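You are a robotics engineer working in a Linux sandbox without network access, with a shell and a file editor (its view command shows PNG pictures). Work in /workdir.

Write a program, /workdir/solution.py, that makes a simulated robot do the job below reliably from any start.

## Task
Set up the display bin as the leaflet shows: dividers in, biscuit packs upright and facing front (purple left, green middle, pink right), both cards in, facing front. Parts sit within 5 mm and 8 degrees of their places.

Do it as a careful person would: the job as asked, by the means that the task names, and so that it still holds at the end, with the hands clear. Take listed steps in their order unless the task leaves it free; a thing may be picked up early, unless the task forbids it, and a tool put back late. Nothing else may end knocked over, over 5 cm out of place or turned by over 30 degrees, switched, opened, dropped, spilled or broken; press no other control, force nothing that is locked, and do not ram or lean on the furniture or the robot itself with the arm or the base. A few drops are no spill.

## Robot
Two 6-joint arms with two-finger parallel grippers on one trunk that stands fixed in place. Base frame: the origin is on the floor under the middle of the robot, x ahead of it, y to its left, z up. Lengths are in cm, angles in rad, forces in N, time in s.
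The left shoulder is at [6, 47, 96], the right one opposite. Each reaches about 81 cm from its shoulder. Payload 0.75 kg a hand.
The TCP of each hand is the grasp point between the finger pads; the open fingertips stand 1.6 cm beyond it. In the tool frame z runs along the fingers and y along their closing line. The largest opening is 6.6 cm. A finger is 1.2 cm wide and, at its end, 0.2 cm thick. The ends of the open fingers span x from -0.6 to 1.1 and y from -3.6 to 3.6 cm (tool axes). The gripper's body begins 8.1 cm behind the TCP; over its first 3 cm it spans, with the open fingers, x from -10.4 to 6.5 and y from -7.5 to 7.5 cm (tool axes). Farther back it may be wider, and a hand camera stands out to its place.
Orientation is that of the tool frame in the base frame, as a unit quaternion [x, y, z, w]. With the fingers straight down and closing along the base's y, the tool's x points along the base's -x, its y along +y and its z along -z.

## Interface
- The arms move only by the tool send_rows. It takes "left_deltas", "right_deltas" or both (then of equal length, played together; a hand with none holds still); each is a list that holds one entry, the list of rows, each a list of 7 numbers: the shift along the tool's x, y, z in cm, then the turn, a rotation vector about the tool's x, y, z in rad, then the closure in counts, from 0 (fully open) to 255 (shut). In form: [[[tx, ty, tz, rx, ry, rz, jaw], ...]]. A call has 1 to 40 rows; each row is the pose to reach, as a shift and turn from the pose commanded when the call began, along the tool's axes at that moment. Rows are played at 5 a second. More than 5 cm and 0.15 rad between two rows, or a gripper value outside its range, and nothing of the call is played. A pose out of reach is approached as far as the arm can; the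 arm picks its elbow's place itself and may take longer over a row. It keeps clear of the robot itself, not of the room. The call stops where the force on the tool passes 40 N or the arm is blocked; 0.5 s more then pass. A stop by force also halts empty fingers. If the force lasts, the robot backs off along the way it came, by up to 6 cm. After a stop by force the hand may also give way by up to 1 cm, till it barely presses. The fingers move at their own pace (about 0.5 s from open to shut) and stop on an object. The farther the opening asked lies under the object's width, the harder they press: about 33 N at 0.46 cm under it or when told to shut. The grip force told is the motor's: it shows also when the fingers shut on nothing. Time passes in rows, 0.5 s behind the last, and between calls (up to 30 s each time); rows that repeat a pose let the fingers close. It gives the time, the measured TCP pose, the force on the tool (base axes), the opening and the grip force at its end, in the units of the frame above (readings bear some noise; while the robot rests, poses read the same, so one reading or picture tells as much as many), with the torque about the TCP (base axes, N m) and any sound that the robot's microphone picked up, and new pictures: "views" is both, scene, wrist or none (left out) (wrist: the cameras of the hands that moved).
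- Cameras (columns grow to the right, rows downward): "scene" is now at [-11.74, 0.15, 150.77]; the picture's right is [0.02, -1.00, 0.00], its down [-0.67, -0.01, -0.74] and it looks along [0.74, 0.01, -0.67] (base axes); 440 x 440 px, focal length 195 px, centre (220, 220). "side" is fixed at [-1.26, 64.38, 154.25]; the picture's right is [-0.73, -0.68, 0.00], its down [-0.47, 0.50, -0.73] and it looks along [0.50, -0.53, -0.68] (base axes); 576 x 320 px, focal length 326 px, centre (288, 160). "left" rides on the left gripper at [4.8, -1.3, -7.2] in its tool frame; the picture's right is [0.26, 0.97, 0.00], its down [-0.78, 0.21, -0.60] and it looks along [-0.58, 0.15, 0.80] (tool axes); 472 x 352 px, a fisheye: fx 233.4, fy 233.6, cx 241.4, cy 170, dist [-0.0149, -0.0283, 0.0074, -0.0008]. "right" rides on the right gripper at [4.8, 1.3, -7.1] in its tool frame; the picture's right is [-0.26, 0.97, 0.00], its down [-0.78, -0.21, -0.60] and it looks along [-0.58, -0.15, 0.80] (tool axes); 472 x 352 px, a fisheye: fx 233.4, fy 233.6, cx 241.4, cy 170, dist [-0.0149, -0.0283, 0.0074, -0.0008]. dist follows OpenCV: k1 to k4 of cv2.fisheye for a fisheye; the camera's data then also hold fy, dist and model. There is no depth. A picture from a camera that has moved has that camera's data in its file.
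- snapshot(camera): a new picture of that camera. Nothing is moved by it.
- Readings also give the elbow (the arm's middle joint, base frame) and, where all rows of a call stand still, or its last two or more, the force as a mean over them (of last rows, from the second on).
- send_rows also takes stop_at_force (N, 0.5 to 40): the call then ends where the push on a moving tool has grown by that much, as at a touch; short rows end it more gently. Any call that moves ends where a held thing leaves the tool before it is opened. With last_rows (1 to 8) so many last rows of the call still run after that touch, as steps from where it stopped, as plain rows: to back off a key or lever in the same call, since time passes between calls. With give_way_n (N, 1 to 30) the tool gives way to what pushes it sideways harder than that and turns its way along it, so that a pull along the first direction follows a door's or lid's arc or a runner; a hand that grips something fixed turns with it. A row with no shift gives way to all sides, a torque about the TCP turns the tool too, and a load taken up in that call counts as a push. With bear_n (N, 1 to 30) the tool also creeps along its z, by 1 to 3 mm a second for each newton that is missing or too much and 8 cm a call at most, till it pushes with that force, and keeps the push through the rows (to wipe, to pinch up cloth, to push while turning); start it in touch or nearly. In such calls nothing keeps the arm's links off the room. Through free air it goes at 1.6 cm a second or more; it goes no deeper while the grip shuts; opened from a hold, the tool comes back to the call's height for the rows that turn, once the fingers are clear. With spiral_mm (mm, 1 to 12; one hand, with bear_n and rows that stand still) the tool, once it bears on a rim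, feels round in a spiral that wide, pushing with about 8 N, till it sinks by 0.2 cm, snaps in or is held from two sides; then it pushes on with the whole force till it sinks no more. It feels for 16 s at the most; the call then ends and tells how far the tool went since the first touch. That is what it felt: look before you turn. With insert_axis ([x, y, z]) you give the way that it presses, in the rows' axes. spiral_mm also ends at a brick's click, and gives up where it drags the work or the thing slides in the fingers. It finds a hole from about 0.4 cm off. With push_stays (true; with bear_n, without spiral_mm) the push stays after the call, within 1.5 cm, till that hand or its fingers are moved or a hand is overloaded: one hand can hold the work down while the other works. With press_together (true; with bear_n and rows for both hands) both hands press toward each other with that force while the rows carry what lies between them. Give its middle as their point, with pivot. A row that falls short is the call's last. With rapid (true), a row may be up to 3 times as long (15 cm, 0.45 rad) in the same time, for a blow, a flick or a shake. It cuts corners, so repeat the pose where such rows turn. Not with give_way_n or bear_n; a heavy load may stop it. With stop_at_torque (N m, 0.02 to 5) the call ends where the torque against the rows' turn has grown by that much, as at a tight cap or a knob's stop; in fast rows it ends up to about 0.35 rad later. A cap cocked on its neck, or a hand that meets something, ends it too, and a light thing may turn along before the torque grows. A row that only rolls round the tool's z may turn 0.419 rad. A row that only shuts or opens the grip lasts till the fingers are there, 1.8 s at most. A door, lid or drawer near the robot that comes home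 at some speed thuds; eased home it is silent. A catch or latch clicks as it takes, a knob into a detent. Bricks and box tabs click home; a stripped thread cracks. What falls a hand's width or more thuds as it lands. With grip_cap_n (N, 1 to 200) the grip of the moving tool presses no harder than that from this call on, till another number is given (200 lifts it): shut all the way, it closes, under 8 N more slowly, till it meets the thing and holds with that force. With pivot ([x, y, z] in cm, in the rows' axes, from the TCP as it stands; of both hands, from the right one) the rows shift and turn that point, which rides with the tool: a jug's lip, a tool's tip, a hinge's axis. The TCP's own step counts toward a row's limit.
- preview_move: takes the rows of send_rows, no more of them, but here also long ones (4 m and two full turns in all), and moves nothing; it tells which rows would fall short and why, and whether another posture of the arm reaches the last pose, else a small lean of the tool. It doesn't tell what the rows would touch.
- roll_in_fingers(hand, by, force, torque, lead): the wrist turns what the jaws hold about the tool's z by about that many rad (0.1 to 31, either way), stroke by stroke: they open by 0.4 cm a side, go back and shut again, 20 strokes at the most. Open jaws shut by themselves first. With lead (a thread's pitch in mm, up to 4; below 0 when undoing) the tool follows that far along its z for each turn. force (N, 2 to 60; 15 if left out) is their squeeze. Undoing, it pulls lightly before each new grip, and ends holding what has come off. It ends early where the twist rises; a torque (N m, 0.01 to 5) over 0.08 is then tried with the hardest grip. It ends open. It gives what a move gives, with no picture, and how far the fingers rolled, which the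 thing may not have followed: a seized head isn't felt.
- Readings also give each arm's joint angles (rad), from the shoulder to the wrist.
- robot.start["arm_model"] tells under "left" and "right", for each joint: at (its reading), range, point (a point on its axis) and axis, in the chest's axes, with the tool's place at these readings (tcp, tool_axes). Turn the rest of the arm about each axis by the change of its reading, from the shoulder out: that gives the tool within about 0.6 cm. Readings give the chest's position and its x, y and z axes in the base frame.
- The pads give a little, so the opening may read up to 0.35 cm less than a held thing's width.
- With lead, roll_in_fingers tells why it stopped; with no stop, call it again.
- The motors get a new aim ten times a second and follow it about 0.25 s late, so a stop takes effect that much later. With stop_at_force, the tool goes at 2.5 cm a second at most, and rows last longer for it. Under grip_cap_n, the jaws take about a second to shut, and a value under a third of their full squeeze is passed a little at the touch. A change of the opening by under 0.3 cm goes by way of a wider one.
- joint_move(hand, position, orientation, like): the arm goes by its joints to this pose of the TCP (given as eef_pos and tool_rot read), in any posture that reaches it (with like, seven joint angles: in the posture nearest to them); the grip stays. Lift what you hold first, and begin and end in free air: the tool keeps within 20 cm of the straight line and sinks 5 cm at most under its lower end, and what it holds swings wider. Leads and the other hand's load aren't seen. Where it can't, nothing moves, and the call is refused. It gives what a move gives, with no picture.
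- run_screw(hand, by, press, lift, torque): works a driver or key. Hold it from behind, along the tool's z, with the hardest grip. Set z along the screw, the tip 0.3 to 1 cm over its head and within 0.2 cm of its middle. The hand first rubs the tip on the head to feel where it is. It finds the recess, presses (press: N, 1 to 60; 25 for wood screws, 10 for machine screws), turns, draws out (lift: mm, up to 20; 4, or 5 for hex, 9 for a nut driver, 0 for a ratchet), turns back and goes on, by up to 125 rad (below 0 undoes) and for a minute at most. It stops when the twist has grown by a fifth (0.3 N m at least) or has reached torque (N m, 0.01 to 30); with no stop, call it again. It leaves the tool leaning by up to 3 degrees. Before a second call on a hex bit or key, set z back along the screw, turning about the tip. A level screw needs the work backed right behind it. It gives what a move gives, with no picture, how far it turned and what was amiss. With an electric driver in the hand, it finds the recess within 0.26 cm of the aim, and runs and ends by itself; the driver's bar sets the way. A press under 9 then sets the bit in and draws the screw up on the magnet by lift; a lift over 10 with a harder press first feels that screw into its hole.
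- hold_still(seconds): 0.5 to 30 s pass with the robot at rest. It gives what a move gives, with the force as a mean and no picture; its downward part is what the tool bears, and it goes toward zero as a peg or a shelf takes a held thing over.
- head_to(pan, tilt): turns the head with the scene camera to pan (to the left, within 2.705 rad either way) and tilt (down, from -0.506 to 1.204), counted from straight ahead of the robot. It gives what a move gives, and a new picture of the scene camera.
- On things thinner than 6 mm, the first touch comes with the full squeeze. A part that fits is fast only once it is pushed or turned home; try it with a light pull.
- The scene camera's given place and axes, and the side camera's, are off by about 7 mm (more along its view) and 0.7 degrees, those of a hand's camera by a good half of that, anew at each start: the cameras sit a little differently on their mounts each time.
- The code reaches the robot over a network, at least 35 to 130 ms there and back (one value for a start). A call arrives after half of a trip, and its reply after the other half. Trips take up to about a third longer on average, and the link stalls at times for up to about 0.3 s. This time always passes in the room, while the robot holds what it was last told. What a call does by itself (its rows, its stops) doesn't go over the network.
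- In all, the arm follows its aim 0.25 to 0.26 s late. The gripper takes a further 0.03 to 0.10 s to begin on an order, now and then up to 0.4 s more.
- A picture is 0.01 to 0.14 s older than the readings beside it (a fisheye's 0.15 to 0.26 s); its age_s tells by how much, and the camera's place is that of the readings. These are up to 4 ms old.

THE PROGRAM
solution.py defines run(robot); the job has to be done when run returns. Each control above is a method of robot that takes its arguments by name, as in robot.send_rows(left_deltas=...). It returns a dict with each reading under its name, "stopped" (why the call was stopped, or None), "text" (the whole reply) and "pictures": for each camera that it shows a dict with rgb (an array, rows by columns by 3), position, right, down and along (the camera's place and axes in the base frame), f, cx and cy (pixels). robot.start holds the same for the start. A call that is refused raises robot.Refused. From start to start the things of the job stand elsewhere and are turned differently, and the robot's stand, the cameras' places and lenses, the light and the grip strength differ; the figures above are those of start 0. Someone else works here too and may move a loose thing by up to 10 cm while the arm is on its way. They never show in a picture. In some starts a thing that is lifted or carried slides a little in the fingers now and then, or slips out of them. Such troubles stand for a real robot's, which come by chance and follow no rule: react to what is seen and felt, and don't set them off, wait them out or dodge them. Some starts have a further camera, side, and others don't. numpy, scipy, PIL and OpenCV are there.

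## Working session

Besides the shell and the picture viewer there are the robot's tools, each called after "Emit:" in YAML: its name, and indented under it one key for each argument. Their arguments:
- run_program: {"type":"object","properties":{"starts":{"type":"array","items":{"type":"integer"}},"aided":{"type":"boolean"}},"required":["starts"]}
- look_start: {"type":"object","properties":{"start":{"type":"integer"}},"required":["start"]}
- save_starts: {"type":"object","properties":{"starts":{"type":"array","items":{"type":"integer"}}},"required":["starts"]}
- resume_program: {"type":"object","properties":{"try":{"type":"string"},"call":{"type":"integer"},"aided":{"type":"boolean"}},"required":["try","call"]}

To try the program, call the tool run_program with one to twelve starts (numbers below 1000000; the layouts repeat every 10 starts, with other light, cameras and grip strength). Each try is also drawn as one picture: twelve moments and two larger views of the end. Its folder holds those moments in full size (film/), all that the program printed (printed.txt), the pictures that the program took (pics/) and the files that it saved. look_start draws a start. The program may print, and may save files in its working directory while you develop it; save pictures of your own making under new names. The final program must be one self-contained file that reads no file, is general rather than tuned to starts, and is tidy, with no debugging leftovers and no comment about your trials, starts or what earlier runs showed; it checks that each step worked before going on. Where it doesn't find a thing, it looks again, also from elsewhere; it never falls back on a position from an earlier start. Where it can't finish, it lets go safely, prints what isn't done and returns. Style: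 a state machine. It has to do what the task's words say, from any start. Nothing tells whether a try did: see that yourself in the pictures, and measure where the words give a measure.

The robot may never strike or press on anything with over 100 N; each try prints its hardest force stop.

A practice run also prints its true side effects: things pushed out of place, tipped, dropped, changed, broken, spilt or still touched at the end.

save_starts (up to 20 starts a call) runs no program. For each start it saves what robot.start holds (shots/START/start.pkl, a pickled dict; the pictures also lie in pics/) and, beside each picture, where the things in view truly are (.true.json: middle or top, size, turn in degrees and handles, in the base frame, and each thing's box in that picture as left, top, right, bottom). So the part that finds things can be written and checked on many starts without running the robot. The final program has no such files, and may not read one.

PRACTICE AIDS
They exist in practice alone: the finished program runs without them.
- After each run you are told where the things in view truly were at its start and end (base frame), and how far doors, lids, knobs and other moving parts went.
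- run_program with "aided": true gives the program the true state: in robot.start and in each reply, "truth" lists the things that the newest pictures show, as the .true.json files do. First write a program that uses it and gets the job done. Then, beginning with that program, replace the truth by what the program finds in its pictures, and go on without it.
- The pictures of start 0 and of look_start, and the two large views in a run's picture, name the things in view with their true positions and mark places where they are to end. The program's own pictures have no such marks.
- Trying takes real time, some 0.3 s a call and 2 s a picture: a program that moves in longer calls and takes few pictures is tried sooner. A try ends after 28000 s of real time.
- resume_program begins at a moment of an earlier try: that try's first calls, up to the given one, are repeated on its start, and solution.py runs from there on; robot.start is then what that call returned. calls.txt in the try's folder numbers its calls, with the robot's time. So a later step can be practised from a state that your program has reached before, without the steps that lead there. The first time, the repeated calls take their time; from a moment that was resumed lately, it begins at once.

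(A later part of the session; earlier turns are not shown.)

```bash
cd /workdir && grep -n "def \|^class \|^[A-Z_]* = " src/h_job.py src/g_work.py
```

```text
src/h_job.py:6:MOST_UNDONE = 3
src/h_job.py:9:def lane(pose, low, high, margin):
src/h_job.py:14:class Job:
src/h_job.py:17:    def __init__(self, robot):
src/h_job.py:32:    def step(self):
src/h_job.py:42:    def place(self):
src/h_job.py:48:    def task(self):
src/h_job.py:56:    def bin_goal(self):
src/h_job.py:65:    def bin_loaded(self):
src/h_job.py:68:    def lanes(self):
src/h_job.py:76:    def blocked(self, solids):
src/h_job.py:83:    def reach(self, arm, place, grip, site=None):
src/h_job.py:88:    def best_site(self):
src/h_job.py:94:        def ease(site):
src/h_job.py:101:    def least_reach(self, place):
src/h_job.py:106:    def choices(self, arm, place):
src/h_job.py:111:    def ready(self, arm):
src/h_job.py:117:    def plate_choices(self, arm, index):
src/h_job.py:124:    def rack_cost(self, arm):
src/h_job.py:130:    def lying_cost(self, arm, part, clutter):
src/h_job.py:138:        def cost(pose):
src/h_job.py:151:    def choose(self):
src/h_job.py:172:    def calibrate(self):
src/h_job.py:188:    def survey(self):
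src/h_job.py:211:    def search(self):
src/h_job.py:215:        def views():
src/h_job.py:241:    def search_again(self):
src/h_job.py:250:    def find_bin(self):
src/h_job.py:255:    def pull_bin(self):
src/h_job.py:261:    def take_plate(self):
src/h_job.py:275:    def take_stray(self):
src/h_job.py:288:    def pull_rack(self):
src/h_job.py:299:        def cost(pose):
src/h_job.py:314:    def take_pack(self):
src/h_job.py:333:    def shift_pack(self):
src/h_job.py:344:    def put_down(self):
src/h_job.py:354:    def push_part(self):
src/h_job.py:379:    def hand_over(self):
src/h_job.py:401:    def let_go(self):
src/h_job.py:405:    def insert(self):
src/h_job.py:411:    def return_bin(self):
src/h_job.py:421:    def return_rack(self):
src/h_job.py:425:        def cost(pose):
src/h_job.py:439:    def recover(self):
src/h_job.py:446:    def give_up(self):
src/h_job.py:454:    def finish(self):
src/h_job.py:460:def run(robot):
src/g_work.py:3:TIP = np.array([0.3, 0, 1.62])
src/g_work.py:7:PLAY = 1.7
src/g_work.py:11:IN_PLANE = spread([0.8, 0.8, 0.12], [0.7, 0.7, 8])
src/g_work.py:13:BY_EDGES = spread([0.8, 0.3, 0.8], [3, 14, 5])
src/g_work.py:15:NUDGED = (0.15, 0.3)
src/g_work.py:17:MEETINGS = [shift(27.5, 0, 90) @ turn("y", 30) @ UPRIGHT] + [
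src/g_work.py:24:NEAREST_X = 33.0
src/g_work.py:27:def side_grip(sign, tilt, offset, depth=0.75, askew=0):
src/g_work.py:34:def top_grip(sign, tilt, along, height):
src/g_work.py:41:def passing_grips(arm):
src/g_work.py:46:SQUARE_GRIPS = [side_grip(sign, tilt, offset)
src/g_work.py:48:SHIFTING_GRIPS = SQUARE_GRIPS + [side_grip(sign, 48, 2.9, askew=askew)
src/g_work.py:51:EDGE_GRIPS = [side_grip(sign, tilt, offset, 0.3)
src/g_work.py:55:def setting_grips(kind, arm):
src/g_work.py:65:def stray_grips(plate):
src/g_work.py:75:def holding_grips(kind):
src/g_work.py:82:def hands_apart(kind, held, taken):
src/g_work.py:90:def opening_for(grip):
src/g_work.py:95:def leeway(arm, pose, opening, clutter):
src/g_work.py:104:def handiest(arm, pose, grips, clutter):
src/g_work.py:111:def box_faces(half, top, corner):
src/g_work.py:117:def pusher(arm, point, inward, depth, swing, clutter):
src/g_work.py:138:def strokes(pose, faces, radius):
src/g_work.py:155:def plan_push(arm, pose, faces, radius, depth, cost, clutter, body=Solids(), lag=0):
src/g_work.py:179:class Work:
src/g_work.py:182:    def __init__(self, room):
src/g_work.py:187:    def hold(self, arm, thing):
src/g_work.py:190:    def fits(self, arm, width):
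src/g_work.py:193:    def close(self, arm, width, force):
src/g_work.py:198:    def check_hold(self, arm):
src/g_work.py:202:    def get_clear(self, arm):
src/g_work.py:220:    def lower(self, arm, pose, step=0.8):
src/g_work.py:228:    def measure_grasp(self, arm, views, sigma):
src/g_work.py:250:    def face_of(self, pose, watcher):
src/g_work.py:254:    def inspect(self, arm):
src/g_work.py:266:    def passes(self, giver, grips):
src/g_work.py:271:        def reserve(arm, pose):
src/g_work.py:274:        def clear(arm, q, other, at):
src/g_work.py:289:    def hand_over(self, giver, grip, meeting):
src/g_work.py:314:    def pick_pack(self, arm, pack, grip):
src/g_work.py:340:    def free_spot(self, arm, picker, keep_clear):
src/g_work.py:360:    def put_down(self, arm, spot):
src/g_work.py:372:    def let_go(self, arm):
src/g_work.py:385:    def push(self, arm, path):
src/g_work.py:393:    def nudge(self, arm, part, cost):
src/g_work.py:417:    def pick_plate(self, arm, index, grip):
src/g_work.py:440:    def straddle(self, arm, goal, spare):
src/g_work.py:449:    def pick_stray(self, arm, plate, grip):
src/g_work.py:471:    def seat(self, place):
src/g_work.py:475:    def goal(self, arm, place, cm):
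src/g_work.py:479:    def aim_anew(self, place, pose):
src/g_work.py:485:    def watch(self, arm, place):
src/g_work.py:498:    def check_grip(self, arm, place):
src/g_work.py:502:    def line_up(self, arm, place, cm):
src/g_work.py:516:    def dipping(self, arm, place, side, on):
src/g_work.py:526:    def ease_in(self, arm, place):
src/g_work.py:543:    def insert(self, arm, place):
src/g_work.py:576:    def check_seat(self, arm, place):
src/g_work.py:599:    def look_at_bin(self, arm, cm=2):
src/g_work.py:619:    def pull_bin(self, goal):
src/g_work.py:643:    def push_bin(self, cm):
src/g_work.py:657:    def look_at_rack(self):
```

```bash
cd /workdir && cat src/h_job.py
```

```text
# ---------------------------------------------------------------- the job

# How many rounds, and how many troubles, one task may take before it is left undone.
MOST_ROUNDS, MOST_TROUBLES = 40, 8
# With so many tasks left undone, no more parts are set in.
MOST_UNDONE = 3


def lane(pose, low, high, margin):
    """An upright box around the given corners of a thing's frame."""
    return Solids.box([low[0] - margin, low[1] - margin, -200], [high[0] + margin, high[1] + margin, 200]).at(pose)


class Job:
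    """The state machine. Each state is a method that returns the name of the next state."""

    def __init__(self, robot):
        self.room = Room(robot)
        self.work = Work(self.room)
        self.state, self.undone = "choose", []
        self.rounds, self.troubles = Counter(), Counter()
        # The table is cramped while the bin is in the way of picking up a fallen plate.
        self.calibrated = self.cramped = False
        # How many parts the last search did not find, and how many hand-overs of the held part have failed.
        self.written_off = self.failed_passes = 0
        # Where the bin and the rack stood before they were drawn nearer, and where the bin is to be filled.
        self.bin_home = self.rack_home = self.site = None
        self.pulls = 0
        # The lying part that is in work, the arm that is to pick it for the bin, and the strip that is being cleared.
        self.part, self.picker, self.way = None, None, Solids()

    def step(self):
        """Runs one state. Whatever goes wrong in it leads to recovery."""
        try:
            self.state = getattr(self, self.state)()
        except Exception as trouble:
            print(f"{self.task}, {self.state}: {trouble}")
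            self.troubles[self.task] += 1
            self.state = "choose" if self.state == "recover" else "recover"

    @property
    def place(self):
        """The next place to be filled."""
        empty = (place for place in PLACES if place not in self.room.placed)
        return next((place for place in empty if place.name not in self.undone), None)

    @property
    def task(self):
        tasks = ["finding the bin and the rack"] * (not (self.room.bin and self.room.rack))
        tasks += [place.name for place in PLACES if place not in self.room.placed]
        tasks += ["putting the bin back"] * (self.bin_home is not None)
        tasks += ["putting the rack back"] * (self.rack_home is not None)
        return next((task for task in tasks if task not in self.undone), "parking")

    @property
    def bin_goal(self):
        """The pose that the bin should have now."""
        room, pose = self.room, self.room.bin.pose
        if self.bin_loaded or (room.holder and room.holder.held.kind in PLATES):
            return pose
        x, y = (NEAREST_X, pose[1, 3]) if self.cramped else self.site[:2, 3]
        return flat(x, y, room.table, heading(pose))

    @property
    def bin_loaded(self):
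        return any(place.kind in FLAVOURS for place in self.room.placed)

    def lanes(self):
        """Where no pack is to be left lying."""
        room = self.room
        solids = lane(self.bin_goal, [-20, -13.3], [30, 13.3], 3.5)
        if room.stock or self.rack_home is not None:
            solids = solids + lane(shift(y=room.rack.pose[1, 3]), [50, -9], [90, 9], 3)
        return solids

    def blocked(self, solids):
        """Whether a pack lies in the way; it is then the part to work on, and is not to be laid down there again."""
        packs = [pack for pack in self.room.packs if solids.clearance(carry(pack.pose, pack.skin)) < 0]
        self.part, self.picker = min(packs, key=lambda pack: pack.pose[0, 3], default=None), None
        self.way = self.way + solids if packs else Solids()
        return bool(packs)

    def reach(self, arm, place, grip, site=None):
        """By how many cm the arm reaches a place, and the way down to it, with this grip on the part."""
        pose = (self.bin_goal if site is None else site) @ place.seat @ grip
        return min(arm.reserve(raised(pose, cm)) for cm in (0, place.approach))

    def best_site(self):
        """The pose near the bin's home in which the hardest place is easiest to reach."""
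        room, home = self.room, self.bin_home
        farthest = [(place, [room.nearer(room.rack.pose)] if place.kind in PLATES else room.arms)
                    for place in PLACES if place.seat[0, 3] > 1.5 * PITCH]

        def ease(site):
            return min(2.0, *(max(self.reach(arm, place, grip, site) for arm in arms
                                  for grip in setting_grips(place.kind, arm)) for place, arms in farthest))

        ways = [turn("z", degrees)[:3, 0] for degrees in sorted(range(-40, 41, 5), key=abs)]
        return max([home] + [shift(*-DRAWN * way) @ home for way in ways], key=ease)

    def least_reach(self, place):
        """The reach to ask for at a place: less than usual where no grip of either arm has that much."""
        most = max(self.reach(arm, place, grip) for arm in self.room.arms for grip in setting_grips(place.kind, arm))
        return min(0.5, most - 0.3)

    def choices(self, arm, place):
        """The grips with which an arm can set a part into its place."""
        least = self.least_reach(place)
        return [grip for grip in setting_grips(place.kind, arm) if self.reach(arm, place, grip) > least]

    def ready(self, arm):
        """Whether an arm holds the next part in a way that lets it set it in."""
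        place, grip = self.place, inv(arm.held.grasp)
        return (place is not None and arm.held.kind == place.kind and place.admits(grip)
                and self.reach(arm, place, grip) > self.least_reach(place) - 1.2)

    def plate_choices(self, arm, index):
        """The grips on a plate in the rack that also serve at its place in the bin, or all where none does."""
        kind = STOCK[index]
        places = [place for place in PLACES if place.kind == kind]
        place = self.place if kind == self.place.kind else places[STOCK[:index].count(kind)]
        return self.choices(arm, place) or setting_grips(kind, arm)

    def rack_cost(self, arm):
        """Gives, for a pose of the rack, by how much its plates are out of reach."""
        tools = [[shift(TIPPING) @ groove(index, lean=TIPPED) @ grip for grip in self.plate_choices(arm, index)]
                 for index in self.room.stock]
        return lambda pose: 1.0 - min(1.0, *(max(arm.reserve(pose @ tool) for tool in some) for some in tools))

    def lying_cost(self, arm, part, clutter):
        """Gives, for a pose of a lying part, how far it is from one in which it can be picked up.

        A card has to stick out over the table's edge with one end, slanting toward the robot, to be pinched.
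        """
        room, rim, length = self.room, part.skin, part.half[0]
        grips = passing_grips(arm)[:1] + SQUARE_GRIPS[-6:] if part.kind in FLAVOURS else EDGE_GRIPS

        def cost(pose):
            overlap = -clutter.clearance(carry(raised(pose, 1 - part.rest), rim))
            if part.kind in CARDS:
                inward, askew = (inv(room.brink) @ pose)[1, 3], pose[:3, 0] @ [0.87, 0.5 * arm.sign, 0]
                return (abs(inward - 0.33 * length) + 0.8 * length * askew ** 2 + 20 * max(0, 1.1 - inward)
                        + 0.5 * max(0, abs(pose[0, 3] - 45.5) - 1.5) + 3 * max(0, overlap + 0.1))
            far, spare = np.linalg.norm(pose[:2, 3] - arm.shoulder[:2]), handiest(arm, pose, grips, clutter)[0]
            outward = max(0, far - 74.5, abs(pose[1, 3] - room.bin.pose[1, 3]) - 49) + 0.15 * max(0, far - 70)
            return 2 * max(0, overlap) + 2 * outward + 0.1 * far * (part.kind in PLATES) - spare
        return cost

    # ------------------------------------------------------------ states

    def choose(self):
        """Decides on the next step from what is known now."""
        room, place, task = self.room, self.place, self.task
        self.rounds[task] += 1
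        if self.rounds[task] > MOST_ROUNDS or self.troubles[task] > MOST_TROUBLES:
            return "give_up"
        if not room.bin or not room.rack:
            return "finish" if self.undone else "survey" if self.calibrated else "calibrate"
        if room.bin_in_doubt:
            return "find_bin"
        if room.holder:
            return "insert" if self.ready(room.holder) else "hand_over"
        if len(room.missing) > self.written_off:
            return "search"
        if place is None:
            return {"putting the bin back": "return_bin", "putting the rack back": "return_rack"}.get(task, "finish")
        if apart(room.bin.pose, self.bin_goal)[0] > (0.8 if room.placed or self.pulls > 2 else 0.3):
            return "shift_pack" if self.blocked(lane(self.bin_goal, [-10.7, -13.3], [10.8, 13.3], 1.2)) else "pull_bin"
        self.part = next((plate for plate in room.strays if plate.kind == place.kind), None)
        return "take_pack" if place.kind in FLAVOURS else "take_stray" if self.part else "take_plate"

    def calibrate(self):
        """Finds how each camera sits on its hand."""
        room = self.room
        for arm in room.arms:
            room.park(arm)
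        for arm in room.arms:
            views = []
            room.travel(arm, posture(arm, SURVEY[self.troubles[self.task] % len(SURVEY)]))
            for opening in (1.2, 3.0, 4.8, WIDEST):
                arm.grip(opening)
                views.append(room.look(arm))
            if not calibrate_mount(arm, views):
                raise Trouble(f"the {arm.side} camera does not show the fingers")
        self.calibrated = True
        return "survey"

    def survey(self):
        """Looks over the whole table and closely at the bin, which also calibrates the arms."""
        room, views = self.room, []
        close_looks = ((-3, 3, (-0.7, 0.2, 1)), (0, 6, (0.1, 0.8, 1)), (0, 0, (-0.4, 0.4, 1)))
        for arm in room.arms:
            for view in room.tour(arm):
                room.observe(view)
                views.append(view)
            for x, y, side in close_looks if room.bin else ():
                for view in room.views_of(arm, carry(room.bin.pose, [x, y * arm.sign, 2]), [side], 22):
                    room.observe(view)
            room.park(arm)
        for view in views:
            view.refresh()
        if not room.bin:
            raise Trouble("the bin is not to be seen")
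        room.sight_leaflet(views)
        if not room.sight_rack([view for view in views if spot_rack(view, room.table)][:3], 5):
            raise Trouble("the rack is not to be seen")
        self.bin_home = room.bin.pose
        self.site = self.best_site()
        return "choose"

    def search(self):
        """Looks for missing parts around the last lead, at the rack, and then over the whole table."""
        room, tried = self.room, []

        def views():
            first = room.left if room.lead is None else room.nearer(room.lead)
            if room.lead is not None:
                x, y = room.lead[:2, 3]
                for aside in (0, 10, -10) if x < 36 else ():
                    yield from room.views_of(first, [20, y + aside, room.table], [(0.8, 0.1, 1)], 20)
                yield from room.views_of(first, [x, y, room.table], ((-0.6, 0.4, 1), (-0.6, -0.3, 1)), 28)
            if set(room.missing) & set(PLATES):
                rack = room.rack.pose
                yield from room.views_of(room.nearer(rack), rack[:3, 3], ((-1, 0, 1), (-0.5, 0.6, 1)), 30)
            for arm in (first, first.partner):
                yield from room.tour(arm)
                room.park(arm)

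        for view in views():
            room.observe(view)
            for kind in set(room.missing) & set(PLATES):
                for guess in room.spot_strays(view, kind):
                    if kind in room.missing and all(apart(guess, other)[0] > 5 for other in tried):
                        tried.append(guess)
                        room.find_stray(kind, guess)
            if len(room.missing) <= self.written_off:
                break
        self.written_off = len(room.missing)
        return "choose"

    def search_again(self):
        """Starts over in the search for the part that is needed now, having moved any pack that may hide it."""
        self.written_off = 0
        self.troubles[self.task] += 2
        propped = (pack for pack in self.room.packs if pack.pose[2, 3] > self.room.table + 1.4)
        self.part, self.picker = next(propped, None), None
        print(f"{self.task}: no such part is to be seen")
        return "shift_pack" if self.part else "choose"

    def find_bin(self):
        room = self.room
        self.work.look_at_bin(room.holder.partner if room.holder else room.arms[self.troubles[self.task] % 2])
        return "choose"

    def pull_bin(self):
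        self.pulls += 1
        self.work.pull_bin(self.bin_goal)
        print("  pulled", self.room.bin.pose[:2, 3], "%.1f" % heading(self.room.bin.pose), "site", self.site[:2, 3], "from home %.2f" % apart(self.room.bin.pose, self.bin_home)[0])
        return "choose"

    def take_plate(self):
        room = self.room
        arm = room.nearer(room.rack.pose)
        index = min((index for index, plate in room.stock.items() if plate.kind == self.place.kind), default=None)
        if index is None:
            return "search_again"
        self.work.look_at_rack()
        if self.rack_cost(arm)(room.rack.pose) > 0.6:
            return "pull_rack"
        pose = room.rack.pose @ shift(TIPPING) @ groove(index, lean=TIPPED)
        grip = max(self.plate_choices(arm, index), key=lambda grip: min(arm.reserve(pose @ grip), 0.3))
        self.work.pick_plate(arm, index, grip)
        return "choose"

    def take_stray(self):
        """Picks up a fallen plate, or has it pushed to where it can be picked up."""
        room, plate = self.room, self.part
        clutter, grips = room.clutter([plate]) + room.top, stray_grips(plate)
        options = [(*handiest(arm, plate.lying, grips, clutter), arm) for arm in room.arms]
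        spare, grip, arm = max(options, key=lambda option: option[0])
        print("  spare %.2f" % spare, arm.side, next(i for i, g in enumerate(grips) if g is grip))
        if spare < -0.2:
            return "push_part"
        self.work.pick_stray(arm, plate, grip)
        self.failed_passes, self.cramped = 0, False
        return "choose"

    def pull_rack(self):
        """Draws the rack nearer by the top edge of a plate in it."""
        room = self.room
        arm, start, reach = room.nearer(room.rack.pose), room.rack.pose, self.rack_cost(room.nearer(room.rack.pose))
        if self.rack_home is None:
            self.rack_home = start
        plate = max(room.stock.values(), key=lambda plate: plate.kind == "divider")
        length, height, thickness = PLATES[plate.kind][0]
        back = (carry(inv(start) @ plate.pose, [0, height, -thickness]), np.array([-1, 0, 0]), 0.6 * length)
        fixed = room.clutter([room.rack, *room.stock.values(), *room.packs]) + room.top

        def cost(pose):
            rim = carry(pose, grid([-6, -2, 2, 6], [-9, 9], [1]))
            return (reach(pose) + 0.04 * abs(wrap(heading(pose) - heading(self.rack_home)))
                    + 0.15 * abs(pose[1, 3] - self.rack_home[1, 3]) + max(0, 1.5 - fixed.clearance(rim)))

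        path, poses = plan_push(arm, start, [back], 8.0, 1.6, cost, fixed, lag=1)
        if not path:
            raise Trouble("no pull brings the rack nearer")
        swept = [lane(pose, [-6.1, -6], [6.1, 6], 1.5) + lane(pose, [-2, -9], [5, 9], 1) for pose in poses[2:]]
        if self.blocked(sum(swept, Solids())):
            return "shift_pack"
        self.work.push(arm, path)
        room.move_rack(poses[-2])
        return "choose"

    def take_pack(self):
        """Picks the handiest pack of the next flavour, or has it moved to where it can be picked."""
        room, options = self.room, []
        pickers = [arm.partner for arm in room.arms if self.choices(arm, self.place)]
        for pack in room.packs:
            if pack.kind == self.place.kind:
                picker = max(pickers, key=lambda arm: arm is room.nearer(pack.pose))
                spare, grip = handiest(picker, pack.lying, passing_grips(picker), room.clutter([pack]) + room.top)
                across = spare < 0 and picker is not room.nearer(pack.pose)
                options.append(((pack.setbacks // 2 + across, -spare), pack, picker, spare, grip))
        if not options:
            return "search_again"
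        _, self.part, self.picker, spare, grip = min(options, key=lambda option: option[0])
        if spare < 0 or room.cover(self.part):
            return "shift_pack"
        self.work.pick_pack(self.picker, self.part, grip)
        self.failed_passes = 0
        return "choose"

    def shift_pack(self):
        """Picks a pack, or the one that lies on it, in any way, to lay it down elsewhere."""
        room = self.room
        pack = self.part = room.cover(self.part) or self.part
        arm = room.nearer(pack.pose)
        spare, grip = handiest(arm, pack.lying, SHIFTING_GRIPS, room.clutter([pack]) + room.top)
        if spare < -min(0.1 + 0.2 * pack.setbacks, 0.55):
            return "push_part"
        self.work.pick_pack(arm, pack, grip)
        return "put_down"

    def put_down(self):
        arm = self.room.holder
        spot = self.work.free_spot(arm, self.picker, Solids()) if self.picker is arm.partner else None
        for keep_clear in (self.lanes(), lane(self.bin_goal, [-10.7, -13.3], [30, 13.3], 2.0)):
            spot = self.work.free_spot(arm, arm, keep_clear + self.way) if spot is None else spot
        if spot is None:
            raise Trouble("there is no free spot on the table")
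        self.work.put_down(arm, spot)
        return "choose"

    def push_part(self):
        """Pushes a part that no grip fits into a better pose, or clears a pack next to it away."""
        room, part = self.room, self.part
        arm, thought = room.nearer(part.pose), part.pose
        if part.kind in FLAVOURS and part.pose[0, 3] < 24:
            # The platform may have hidden much of it so far.
            room.look_down_at(arm, part)
            if part not in room.packs or apart(thought, part.pose)[0] > 0.7:
                return "choose"
        by_bin = room.bin.solids.clearance(carry(part.pose, part.skin)) < 8
        if part.kind in PLATES and by_bin and not (self.cramped or self.bin_loaded):
            self.cramped = True
            return "choose"
        if part.kind in CARDS and (room.brink is None or room.nearer(room.brink) is not arm):
            room.find_brink(arm)
            return "choose"
        if self.work.nudge(arm, part, self.lying_cost(arm, part, room.clutter([part]))):
            return "choose"
        near = [pack for pack in room.packs if pack is not part and apart(pack.pose, part.pose)[0] < part.half[0] + 10
                and handiest(room.nearer(pack.pose), pack.lying, SHIFTING_GRIPS, room.clutter([pack]))[0] >= -0.1]
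        if not near:
            raise Trouble(f"a {part.kind} part lies where it cannot be got at")
        self.part, self.picker = min(near, key=lambda pack: apart(pack.pose, part.pose)[0]), None
        return "shift_pack"

    def hand_over(self):
        """Passes the held part to the other hand, with a grip that can set it in or that leads to such a grip.

        Where a task drags on, the part is led to the hand that has more ways to set it in.
        """
        giver, grips = self.room.holder, []
        thing, taker = giver.held, giver.partner
        lay_down = thing.by_edges and thing.kind in FLAVOURS
        if self.place and thing.kind == self.place.kind:
            grips, own = self.choices(taker, self.place), self.choices(giver, self.place)
            if not lay_down:
                holding = holding_grips(thing.kind)
                holding.sort(key=lambda grip: not any(hands_apart(thing.kind, grip, each) for each in own))
                grips = holding + grips if self.rounds[self.task] > 6 and len(grips) < len(own) else grips + holding
        options = list(itertools.islice(self.work.passes(giver, grips), self.failed_passes + 1))
        if not options:
            return "put_down" if lay_down else "let_go"
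        self.failed_passes += 1
        self.work.hand_over(giver, *options[-1])
        self.failed_passes = 0
        return "choose"

    def let_go(self):
        self.work.let_go(self.room.holder)
        return "choose"

    def insert(self):
        arm = self.room.holder
        self.work.insert(arm, self.place)
        self.room.park(arm)
        return "choose"

    def return_bin(self):
        room, home = self.room, self.bin_home
        self.work.look_at_bin(room.nearer(room.rack.pose).partner)
        print("  bin from home %.2f" % apart(room.bin.pose, home)[0])
        if apart(room.bin.pose, home)[0] < ASTRAY:
            self.bin_home = None
        else:
            self.work.push_bin(apart(room.bin.pose, home)[0] - DRAWN)
        return "choose"

    def return_rack(self):
        room, home = self.room, self.rack_home
        self.work.look_at_rack()

        def cost(pose):
            return apart(pose, home)[0] + 0.15 * apart(pose, home)[1]

        if cost(room.rack.pose) < 2.0:
            self.rack_home = None
            return "choose"
        arm, faces = room.nearer(room.rack.pose), box_faces(RACK, RACK[2], 1.2)
        path, poses = plan_push(arm, room.rack.pose, faces, 8.0, 1.0, cost, room.clutter([room.rack]))
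        if not path:
            raise Trouble("no push brings the rack home")
        self.work.push(arm, path)
        room.move_rack(poses[-2])
        return "choose"

    def recover(self):
        if self.part:
            self.part.setbacks += 1
        for arm in sorted(self.room.arms, key=lambda arm: arm.held is not None):
            self.work.get_clear(arm)
        return "choose"

    def give_up(self):
        """Leaves the present task undone."""
        task = self.task
        self.undone.append(task)
        while len(self.undone) >= MOST_UNDONE and self.place:
            self.undone.append(self.place.name)
        return None if task == "parking" else "choose"

    def finish(self):
        for arm in self.room.arms:
            self.room.park(arm)
        return None


def run(robot):
    job = Job(robot)
    while job.state:
        job.step()
    print("Not done: " + ", ".join(job.undone) if job.undone else "The display bin is set up.")
```

```bash
cd /workdir && sed -n 465,667p src/g_work.py
```

```text
        self.hold(arm, plate)
        arm.lines([raised(goal, 2), arm.over(goal, 10)], 0.8)
        self.check_hold(arm)

    # ------------------------------------------------------------ the bin

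    def seat(self, place):
        """The pose to aim a part at."""
        return self.room.bin.pose @ place.seat @ shift(z=self.trim)

    def goal(self, arm, place, cm):
        """The pose of the hand at which what it holds is this far over its place."""
        return raised(self.seat(place) @ inv(arm.held.grasp), cm)

    def aim_anew(self, place, pose):
        """After a card has gone down before or behind its holder, aims a little the other way."""
        ahead = (inv(self.seat(place)) @ pose)[2, 3]
        if place.kind in CARDS and abs(ahead) > 0.15:
            self.trim = np.clip(self.trim - 0.2 * np.sign(ahead), -0.5, 0.5)

    def watch(self, arm, place):
        """Measures the bin and the held thing with the other hand's camera; for a plate, with both."""
        room = self.room
        views = [room.look(each) for each in [arm.partner] + [arm] * (arm.held.kind in PLATES)]
        if not sum(room.bin in room.observe(view) for view in views):
            pose = room.sight_display(views[0], 0)
            if pose is None or apart(pose, room.bin.pose)[0] > 0.7:
                room.bin_in_doubt = True
                room.shunned.append(views[0].eye)
                raise Trouble("the bin is not where it was")
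        self.measure_grasp(arm, views[:1], IN_PLANE)
        self.check_grip(arm, place)

    def check_grip(self, arm, place):
        if not place.admits(inv(arm.held.grasp)) or arm.reserve(self.goal(arm, place, 0)) < -1.0:
            raise Trouble(f"the {place.name} has slid too far in the fingers")

    def line_up(self, arm, place, cm):
        """Brings the lower edge of the held thing to rest exactly over its place."""
        length, height, _ = BOXES[place.kind][1]
        corners = np.array([[-length, -height, 0], [length, -height, 0]])
        for _ in range(5):
            arm.line(self.goal(arm, place, cm), 0.8)
            arm.settle(self.goal(arm, place, cm), 0.1, carry(arm.held.grasp, corners))
            self.watch(arm, place)
            off = carry(inv(raised(self.seat(place), cm)) @ arm.held.pose, corners) - corners
            print("  off", off.ravel() * 10)
            if (np.abs(off) < ([0.18, 0.45, 0.15] if place.kind in PLATES else 0.35)).all():
                return
        raise Trouble(f"the {place.name} does not come to rest over its place")

    def dipping(self, arm, place, side, on):
        """The hand's poses while the corner away from a side dips in, is led on by so many cm, and the other follows."""
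        degrees, start, off, depth, back = (7, -0.7, 0.3, 1.4, 0.45) if place.kind in CARDS else (13, 0.4, 0.5, 2.1, 0)
        corner = shift(*arm.held.half * [-side, -1, 0])
        dip = corner @ turn("z", -degrees * side) @ inv(corner)
        away, close = (shift(cm * side, place.gates[-1] + start) for cm in (-off, on))
        stops = [away, away @ dip @ shift(z=-back), close @ dip @ shift(z=-back / 3),
                 close @ shift(0, -depth, -back / 3)]
        return [self.seat(place) @ stop @ inv(arm.held.grasp) for stop in stops for _ in range(2)]

    def ease_in(self, arm, place):
        """Dips one corner of a part in, brings it up to the side of its place, and lets the other corner follow.

        In an outer column that is the divider's side, if the arm's reach allows; a leaning divider is so eased aside.
        The ticket's corner is also led back against the bin's front wall, which is higher than the lip of its holder.
        """
        column = round(place.seat[1, 3] / (2 * SLOT))
        poses = self.dipping(arm, place, column, 0.1) if column else []
        if min(map(arm.reserve, poses), default=-1) < 0:
            poses = self.dipping(arm, place, -arm.sign, 0.4 if place.kind in CARDS else 0.35)
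        arm.lines(poses, 0.4)
        self.room.calibration.loosen(self.room.bin, *NUDGED)
        before = arm.held.grasp
        self.watch(arm, place)
        if apart(before, arm.held.grasp)[1] > 7:
            raise Trouble(f"the {place.name} has caught on a rim")

    def insert(self, arm, place):
        """Sets the held thing into its place, while the other hand's camera watches."""
        room, thing, watcher = self.room, arm.held, arm.partner
        seat = room.bin.pose @ place.seat
        if thing.kind in CARDS and thing.pose[0, 3] > room.bin.pose[0, 3] + 15:
            room.go(arm, shift(room.bin.pose[0, 3] + 5 - thing.pose[0, 3]) @ arm.pose)
        if thing.kind in PLATES:
            room.go(arm, arm.over(self.goal(arm, place, place.approach), 5))
            self.inspect(arm)
            self.check_grip(arm, place)
        room.go(arm, self.goal(arm, place, place.approach))
        arm.line(self.goal(arm, place, place.gates[0]))
        self.check_hold(arm)
        subjects = [(thing, IN_PLANE), (Thing(thing.kind, seat), IN_PLANE / 3), (room.bin, spread(0.05, 0.2))]
        room.aim_at(watcher, raised(seat, place.gates[0] / 2)[:3, 3], self.face_of(seat, watcher), 22, subjects)
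        for gate in place.gates:
            self.line_up(arm, place, gate)
        if thing.kind in ("divider", "header"):
            self.lower(arm, self.goal(arm, place, place.gates[-1] - 1.6), 0.5)
        else:
            self.ease_in(arm, place)
        self.lower(arm, self.goal(arm, place, 0.25 if thing.kind in FLAVOURS else 0), 0.6)
        self.check_hold(arm)
        if thing.kind in CARDS and abs((inv(self.seat(place)) @ thing.pose)[2, 3]) > 0.65:
            self.aim_anew(place, thing.pose)
            raise Trouble(f"the {place.name} has gone down beside its holder")
        arm.grip(arm.width + 0.6)
        arm.held, room.placed[place], room.shunned = None, thing, []
        room.follow_bin()
        arm.lines([raised(arm.pose, 3), arm.over(arm.pose, 6)], 1.0)
        self.check_seat(arm, place)
        self.trim = 0.0

    def check_seat(self, arm, place):
        """Looks at the part that a hand has just set in, and takes it out again if it does not sit in its place."""
        room, thing = self.room, self.room.placed[place]
        view = room.look(arm.partner)
        room.calibration.loosen(room.bin, *NUDGED)
        room.observe(view)
        fit = room.refit(thing, [view], spread(0.3, 4), (8, 5, 4))
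        if fit.score < 0.5:
            screens = room.screens(view.arm, [thing])
            starts = seek(thing.shape, [view], raised(thing.pose, 1.5), slides(2.0, 0.4, 30), 0.25, screens)
            fit = room.refit(thing, [view], spread(0.5, 6), (8, 5, 4), starts)
        cm, degrees = apart(thing.pose, fit.pose)
        print("placed", place.name, "%.2f/%d" % (fit.score, fit.count), (to_six(inv(thing.pose) @ fit.pose) * [10, 10, 10, 57, 57, 57]).round(1))
        if fit.score > 0.65 and (cm > 0.5 or degrees > 6):
            self.aim_anew(place, fit.pose)
            goal, width = fit.pose @ inv(thing.grasp), thing.width
            arm.line(raised(goal, 3))
            self.lower(arm, goal)
            self.close(arm, width, PACK_SQUEEZE if thing.kind in FLAVOURS else PLATE_SQUEEZE)
            thing.pose = fit.pose
            self.hold(arm, room.placed.pop(place))
            raise Trouble(f"the {place.name} did not sit in its place")

    def look_at_bin(self, arm, cm=2):
        """Finds the bin, up to so many cm from where it is thought; a large change is checked by a second look."""
        room = self.room
        for side in ((-0.6, 0.4, 1), (-0.2, 0.8, 1), (-1, 0.6, 0.8), (-0.6, 0, 1)):
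            for view in room.views_of(arm, carry(room.bin.pose, [-3, 3 * arm.sign, 2]), [side], 20 + cm):
                before = room.bin.pose
                pose = room.sight_display(view, cm) if room.placed else None
                if pose is not None:
                    room.move_bin(pose)
                if room.bin in room.observe(view) or pose is not None:
                    if apart(before, room.bin.pose)[0] < 1.5:
                        room.bin_in_doubt = False
                        return
                    cm = 2
                else:
                    cm = 10
                    room.calibration.release(room.bin)
        room.bin_in_doubt = True
        raise Trouble("the bin does not show")

    def pull_bin(self, goal):
        """Draws the bin along by one of its ribs, before there are packs in it."""
        room = self.room
        arm, way = room.nearer(goal), (inv(room.bin.pose) @ goal)[:2, 3]
        # A pinch in line with the bin's middle does not turn it.
        rib, room_aside = -1.5 * PITCH if way[0] < 1.5 else 1.5 * PITCH, 0 if room.placed else 2.8
        aside = np.clip(rib * way[0] * way[1] / (way[0] ** 2 + 0.1), -room_aside, room_aside)
        grip = shift(rib, aside) @ UPRIGHT @ top_grip(arm.sign, 18 if room.placed else 30, 0, 1.6)
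        arm.opening = 2 * RIB + 1.1
        room.go(arm, raised(room.bin.pose @ grip, 7))
        if room.bin not in room.observe(room.look(arm)):
            room.bin_in_doubt = True
            raise Trouble("the bin is not where it was")
        arm.line(raised(room.bin.pose @ grip, 2.5))
        self.lower(arm, room.bin.pose @ grip)
        self.close(arm, 1.1, 20)
        start = arm.pose
        arm.haul(shift(*(goal - room.bin.pose)[:2, 3]) @ start)
        room.move_bin(shift(*(arm.pose - start)[:2, 3]) @ room.bin.pose)
        arm.line(arm.pose)
        arm.grip(2 * RIB + 1.1)
        arm.line(raised(arm.pose, 7))
        self.look_at_bin(arm)

    def push_bin(self, cm):
        """Pushes the bin back by so many cm, with the tips of the open fingers at the foot of its front."""
        room = self.room
        arm = room.nearer(room.bin.pose)
        touch = room.bin.pose @ shift(-10.6, 0, 0.8) @ turn("y", 180 - 24) @ shift(0.15, 0, -TIP[2])
        back = room.bin.pose[:3, 0]
        arm.opening = WIDEST
        room.go(arm, raised(shift(*-0.8 * back) @ touch, 7))
        self.lower(arm, shift(*-0.7 * back) @ touch)
        arm.haul(shift(*cm * back) @ touch)
        room.move_bin(room.bin.pose @ shift(cm))
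        arm.line(shift(*-2 * back) @ arm.pose)
        arm.line(raised(arm.pose, 7))

    def look_at_rack(self):
        room = self.room
        arm = room.nearer(room.rack.pose)
        for toward, distance, cm in (((-1, -0.2, 0.9), 24, 5), ((-0.7, 0.3, 1), 32, 12), ((-0.7, -0.3, 1), 32, 12)):
            view = room.look_at(arm, carry(room.rack.pose, [0, 0, 3]), toward, distance)
            room.observe(view)
            if room.sight_rack([view], cm):
                return
        raise Trouble("the rack does not show")
```

```bash
cd /workdir && sed -n 1,227p src/b_arm.py
```

```text
# ---------------------------------------------------------------- arms

UPPER_ARM, FOREARM, HAND, CRANK = 30.594, 30.0, 19.97, np.arctan(0.2)
LOWEST = np.array([-2.9, -1.2, 0.45, -2.7, 0.3, -2.95])
HIGHEST = np.array([2.9, 1.168, 2.7, 2.7, 2.1, 2.95])
WIDEST = 6.6
# How far the true arm may differ from its readings: joint zeros, joint sag, foot, hand, hand's tilt.
ERROR_SIZES = np.r_[np.radians([1.2, 0.5, 0.5, 3.0, 3.0, 3.0]), np.radians([0.3, 0.2, 0.15, 0.15]),
                    spread(0.4, 0.25), spread(0.1, 0.15), np.radians([0.3, 0.3, 0.3])]


def finger_hulls(width):
    """Corner points of the convex pieces of both fingers, in the tool frame."""
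    tip = [(-0.15, 0, 1.65), (0.8, 0, 1.65), (0.8, 0.27, 1.65), (-0.15, 0.27, 1.65), (1.65, 1.95, -2.5),
           (1.65, 0.4, -2.5), (-3.0, 0.72, -6.1), (-3.0, 2.6, -6.1), (1.0, 0.72, -6.1), (1.0, 2.6, -6.1)]
    root = [(1.6, 0.4, -2.4), (1.6, 2.0, -2.4), (2.3, 0.45, -3.7), (2.3, 2.2, -3.7), (2.45, 0.5, -4.7),
            (2.45, 2.4, -4.7), (1.5, 0.5, -7.0), (1.5, 3.0, -7.0), (-2.9, 0.7, -7.0), (-2.9, 3.0, -7.0)]
    return [(np.array(piece) + [0, width / 2, 0]) * [1, side, 1] for side in (1, -1) for piece in (tip, root)]


def finger_skin(spacing):
    """Points along the edges of a shut finger on the +y side."""
    corners = [[(-0.15, 0, 1.65), (-3.0, 0.72, -6.1)], [(-0.15, 0.27, 1.65), (-3.0, 2.6, -6.1)],
               [(0.8, 0, 1.65), (1.65, 0.4, -2.5), (2.45, 0.5, -4.7)],
               [(0.8, 0.27, 1.65), (1.65, 1.95, -2.5), (2.45, 2.4, -4.7)]]
    return np.concatenate([np.linspace(a, b, int(abs(a[2] - b[2]) / spacing) + 1)
                           for line in corners for a, b in zip(line, line[1:])])


def fingers(opening, finger=finger_skin(0.5)):
    return np.r_[finger + [0, opening / 2, 0], (finger + [0, opening / 2, 0]) * [1, -1, 1]]


FINGER_BODY = Solids.box([-3.0, 0, -7.0], [2.45, 3.0, 1.65],
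                         [([-7.75, 0, 2.85], [-0.15, 0, 1.65]), ([0, 4.15, 1.68], [0, 0.27, 1.65])])
# The rail, the bracket, the motor and the camera of a hand, and the forearm.
HAND_BOXES = (([-3.4, -7.5, -11.5], [3.2, 7.5, -6.8]), ([-10.6, -2.8, -15], [0, 2.8, -8]),
              ([-4, -4.5, -22], [4.5, 4.5, -8]), ([3, -3, -10], [6.5, 3, -6.2]))
FOREARM_BOX = ([-5, -6, -3], [5, 6, 33])
HAND_SKIN = np.concatenate([skin(*box, 3.5) for box in HAND_BOXES])
HAND_BODY = sum((Solids.box(*box) for box in HAND_BOXES), Solids())
FOREARM_SKIN, FOREARM_BODY = skin(*FOREARM_BOX, 5.1), Solids.box(*FOREARM_BOX)


def finger_bodies(opening):
    finger = FINGER_BODY.at(shift(y=opening / 2))
    return finger + finger.at(np.diag([1.0, -1, 1, 1]))


class Arm:
    """One arm: its kinematics, what is known of its errors, and its moves."""

    def __init__(self, robot, side):
        self.robot, self.side = robot, side
        self.sign = 1.0 if side == "left" else -1.0
        start = robot.start
        self.shoulder = np.add(start["arm_model"][side]["point"][1], np.round(start["chest position"], 1))
        self.error = np.zeros(len(ERROR_SIZES))
        self.aim, self.lost, self.held, self.partner = None, True, None, None
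        self.way = np.zeros(6)
        self.opening = WIDEST
        self.note(start)
        self.goal = self.q
        picture = start["pictures"][side]
        axes = Rotation.from_matrix(np.stack([picture[key] for key in ("right", "down", "along")], 1))
        self.lens = Lens(picture)
        self.mount = inv(self.read_pose(self.q)) @ frame(axes.as_matrix(), picture["position"])

    def note(self, reply):
        R = Rotation.from_quat(reply[self.side + "_tool_rot"]).as_matrix()
        self.q = self.solve(frame(R, reply[self.side + "_eef_pos"]))
        self.width = reply[self.side + "_width"]
        if self.held:
            self.held.pose = self.pose @ self.held.grasp

    def links(self, q):
        """The frames of the turned shoulder, the forearm at the elbow, the wrist and the tool."""
        swung = frame(rot([0, 0, q[0]]), self.shoulder)
        elbow = swung @ frame(rot([0, q[1], 0])) @ frame(rot([0, q[2], 0]), [6.0, 0, 30.0])
        wrist = elbow @ frame(rot([0, 0, q[3]]), [0, 0, FOREARM]) @ frame(rot([0, q[4], 0]))
        return swung, elbow, wrist, wrist @ frame(rot([0, 0, q[5]]), [0, 0, HAND])

    def read_pose(self, q):
        return self.links(q)[3]

    def solve(self, pose):
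        """The joint angles at which the motors read this pose."""
        x, y, z = pose[:3, 3] - HAND * pose[:3, 2] - self.shoulder
        bend = np.arccos(np.clip((x * x + y * y + z * z - UPPER_ARM ** 2 - FOREARM ** 2)
                                 / (2 * UPPER_ARM * FOREARM), -1, 1))
        swing = np.arctan2(y, x)
        lean = np.arctan2(np.hypot(x, y), z) - np.arctan2(FOREARM * np.sin(bend), UPPER_ARM + FOREARM * np.cos(bend))
        M = (rot([0, 0, swing]) @ rot([0, lean + bend, 0])).T @ pose[:3, :3]
        return np.array([swing, lean - CRANK, bend + CRANK, np.arctan2(M[1, 2], M[0, 2]),
                         np.arccos(np.clip(M[2, 2], -1, 1)), np.arctan2(M[2, 1], -M[2, 0])])

    def loads(self, q):
        """Gravity's share on the shoulder, the elbow and the two first wrist joints."""
        swung, elbow, wrist, _ = self.links(q)
        hand = np.cross(wrist[:3, 2], [0, 0, -1.0])
        out = swung[:3, 0]
        shoulder = 0.02 * (elbow[:3, 3] - self.shoulder) @ out + 0.42 * elbow[:3, 2] @ out + 0.09 * hand @ swung[:3, 1]
        return np.array([shoulder, hand @ swung[:3, 1], hand @ elbow[:3, 2], hand @ wrist[:3, 1]])

    def true_pose(self, q, error=None):
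        e = (self.error if error is None else error) * ERROR_SIZES
        sag = np.r_[0, e[6:10] * (self.loads(q) - [0.8, 0.4, 0, 0.4]), 0]
        swung, _, _, tool = self.links(q + e[:6] + sag)
        foot = frame(p=self.shoulder)
        pose = foot @ from_six(e[10:16]) @ inv(foot) @ tool @ from_six(e[16:22])
        return frame(rot(swung[:3, :3] @ e[22:25]) @ pose[:3, :3], pose[:3, 3])

    @property
    def pose(self):
        return self.true_pose(self.q)

    def skin(self, q):
        """Points on the forearm, the hand and what it holds."""
        parts = [HAND_SKIN, fingers(self.width)]
        if self.held:
            parts.append(carry(self.held.grasp, self.held.skin))
        return np.r_[carry(self.true_pose(q), np.concatenate(parts)), carry(self.links(q)[1], FOREARM_SKIN)]

    def body(self, q=None):
        """The solids of the forearm and the hand, as they stand or at the given joint angles."""
        q = self.q if q is None else q
        return (HAND_BODY + finger_bodies(self.width)).at(self.true_pose(q)) + FOREARM_BODY.at(self.links(q)[1])

    def joints_for(self, pose, slack=0.0):
        """Joint angles that truly bring the tool to the pose, or None where it is out of reach."""
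        zeros = self.error[:6] * ERROR_SIZES[:6]
        aim = pose
        for _ in range(3):
            q = self.solve(aim) - zeros
            if (q < LOWEST - slack - 0.15).any() or (q > HIGHEST + slack + 0.15).any():
                return None
            miss = pose @ inv(self.true_pose(q))
            aim = miss @ aim
        q = self.solve(aim) - zeros
        inside = (q > LOWEST - slack).all() and (q < HIGHEST + slack).all()
        return q if inside else None

    def reserve(self, pose):
        """About how many cm the pose lies inside the arm's reach; below zero outside it."""
        q = self.solve(pose) - self.error[:6] * ERROR_SIZES[:6]
        wrist = np.linalg.norm(pose[:3, 3] - HAND * pose[:3, 2] - self.shoulder)
        return min(59.8 - wrist, 30 * (HIGHEST - q).min(), 30 * np.delete(q - LOWEST, 2).min())

    def over(self, pose, cm):
        """The pose raised, and drawn toward the shoulder as far as the arm's reach asks for."""
        pose = raised(pose, cm)
        return shift(*unit((self.shoulder - pose[:3, 3]) * [1, 1, 0]) * np.clip(-self.reserve(pose), 0, 2.5)) @ pose

    def command(self, q, way):
        """The pose to ask for so that the joints, moving the given ways, come to rest at q."""
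        load = self.loads(q)
        sag = np.array([0, 1 + 25 * load[0], 5.4 + 3.6 * load[1], 9.5 * load[2], 1 + 4.6 * load[3], 0])
        friction = np.array([1.7, 2.8 + 13.7 * load[0], 7.2 + 2.1 * load[1], 2.3, 3.0, 3.3])
        asked = q + (way * friction - sag) / 1000
        asked[1] = min(asked[1], HIGHEST[1] + 0.02)
        asked[2] = max(asked[2], 0.3)
        return self.read_pose(asked)

    def sync(self):
        """Makes the commanded pose known again; the hand has to be in free air."""
        aim = self.command(self.q, np.zeros(6))
        position, orientation = aim[:3, 3].tolist(), Rotation.from_matrix(aim[:3, :3]).as_quat().tolist()
        try:
            self.note(self.robot.joint_move(hand=self.side, position=position, orientation=orientation))
        except self.robot.Refused:
            aim = self.read_pose(self.q)
        self.aim, self.goal, self.way, self.lost = aim, self.q, np.zeros(6), False

    def send(self, aims, **options):
        """Plays commanded poses as rows. Returns whether all were played."""
        poses = []
        for aim in aims:
            last = poses[-1] if poses else self.aim
            cm, degrees = apart(last, aim)
            count = int(max(cm / 4.6, degrees / 8.0)) + 1
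            poses += [blend(last, aim, (i + 1) / count) for i in range(count)]
        jaw = 255 * (1 - self.opening / WIDEST)
        while poses:
            rows = [to_six(inv(self.aim) @ pose) for pose in poses[:40]]
            count = next((i for i, row in enumerate(rows) if np.linalg.norm(row[3:]) > 2.0), len(rows))
            rows = [[*map(float, row), float(jaw)] for row in rows[:count]]
            reply = self.robot.send_rows(**{self.side + "_deltas": [rows]}, **options)
            self.note(reply)
            self.aim, poses = poses[count - 1], poses[count:]
            if reply["stopped"] or "out of reach" in reply["text"]:
                # That resets the commanded poses of both hands.
                for arm in (self, self.partner):
                    arm.note(reply)
                    arm.aim, arm.goal, arm.way, arm.lost = arm.command(arm.q, np.zeros(6)), arm.q, np.zeros(6), True
                return False
        return True

    def follow(self, path, **options):
        """Moves through a list of joint angles, making up for the joints' sag and friction."""
        aims = []
        for q in path:
            self.way = np.clip(self.way + (q - self.goal) / 0.002, -1, 1)
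            self.goal = q
            aims.append(self.command(q, self.way))
        return self.send(aims, **options)

    def joint_path(self, q, start=None):
        start = self.goal if start is None else start
        count = int(np.max(np.abs(q - start) * [16, 16, 12, 9, 9, 8])) + 2
        parts = np.arange(1, count + 1) / count
        return [start + (q - start) * part for part in 0.5 * parts + 0.25 * (1 - np.cos(np.pi * parts))]

    def lines(self, poses, step):
        """Moves along straight lines through the poses, by so many cm a row."""
        path = []
        for start, end in zip([self.true_pose(self.goal), *poses], poses):
            cm, degrees = apart(start, end)
            count = int(max(cm / step, degrees / (5 * step))) + 1
            path += [self.joints_for(blend(start, end, (i + 1) / count), 0.05) for i in range(count)]
        if any(q is None for q in path):
            raise Trouble(f"the {self.side} hand cannot reach along its way")
        if not self.follow(path):
            raise Trouble(f"the {self.side} hand was stopped")

    def line(self, pose, step=1.5):
        self.lines([pose], step)
```

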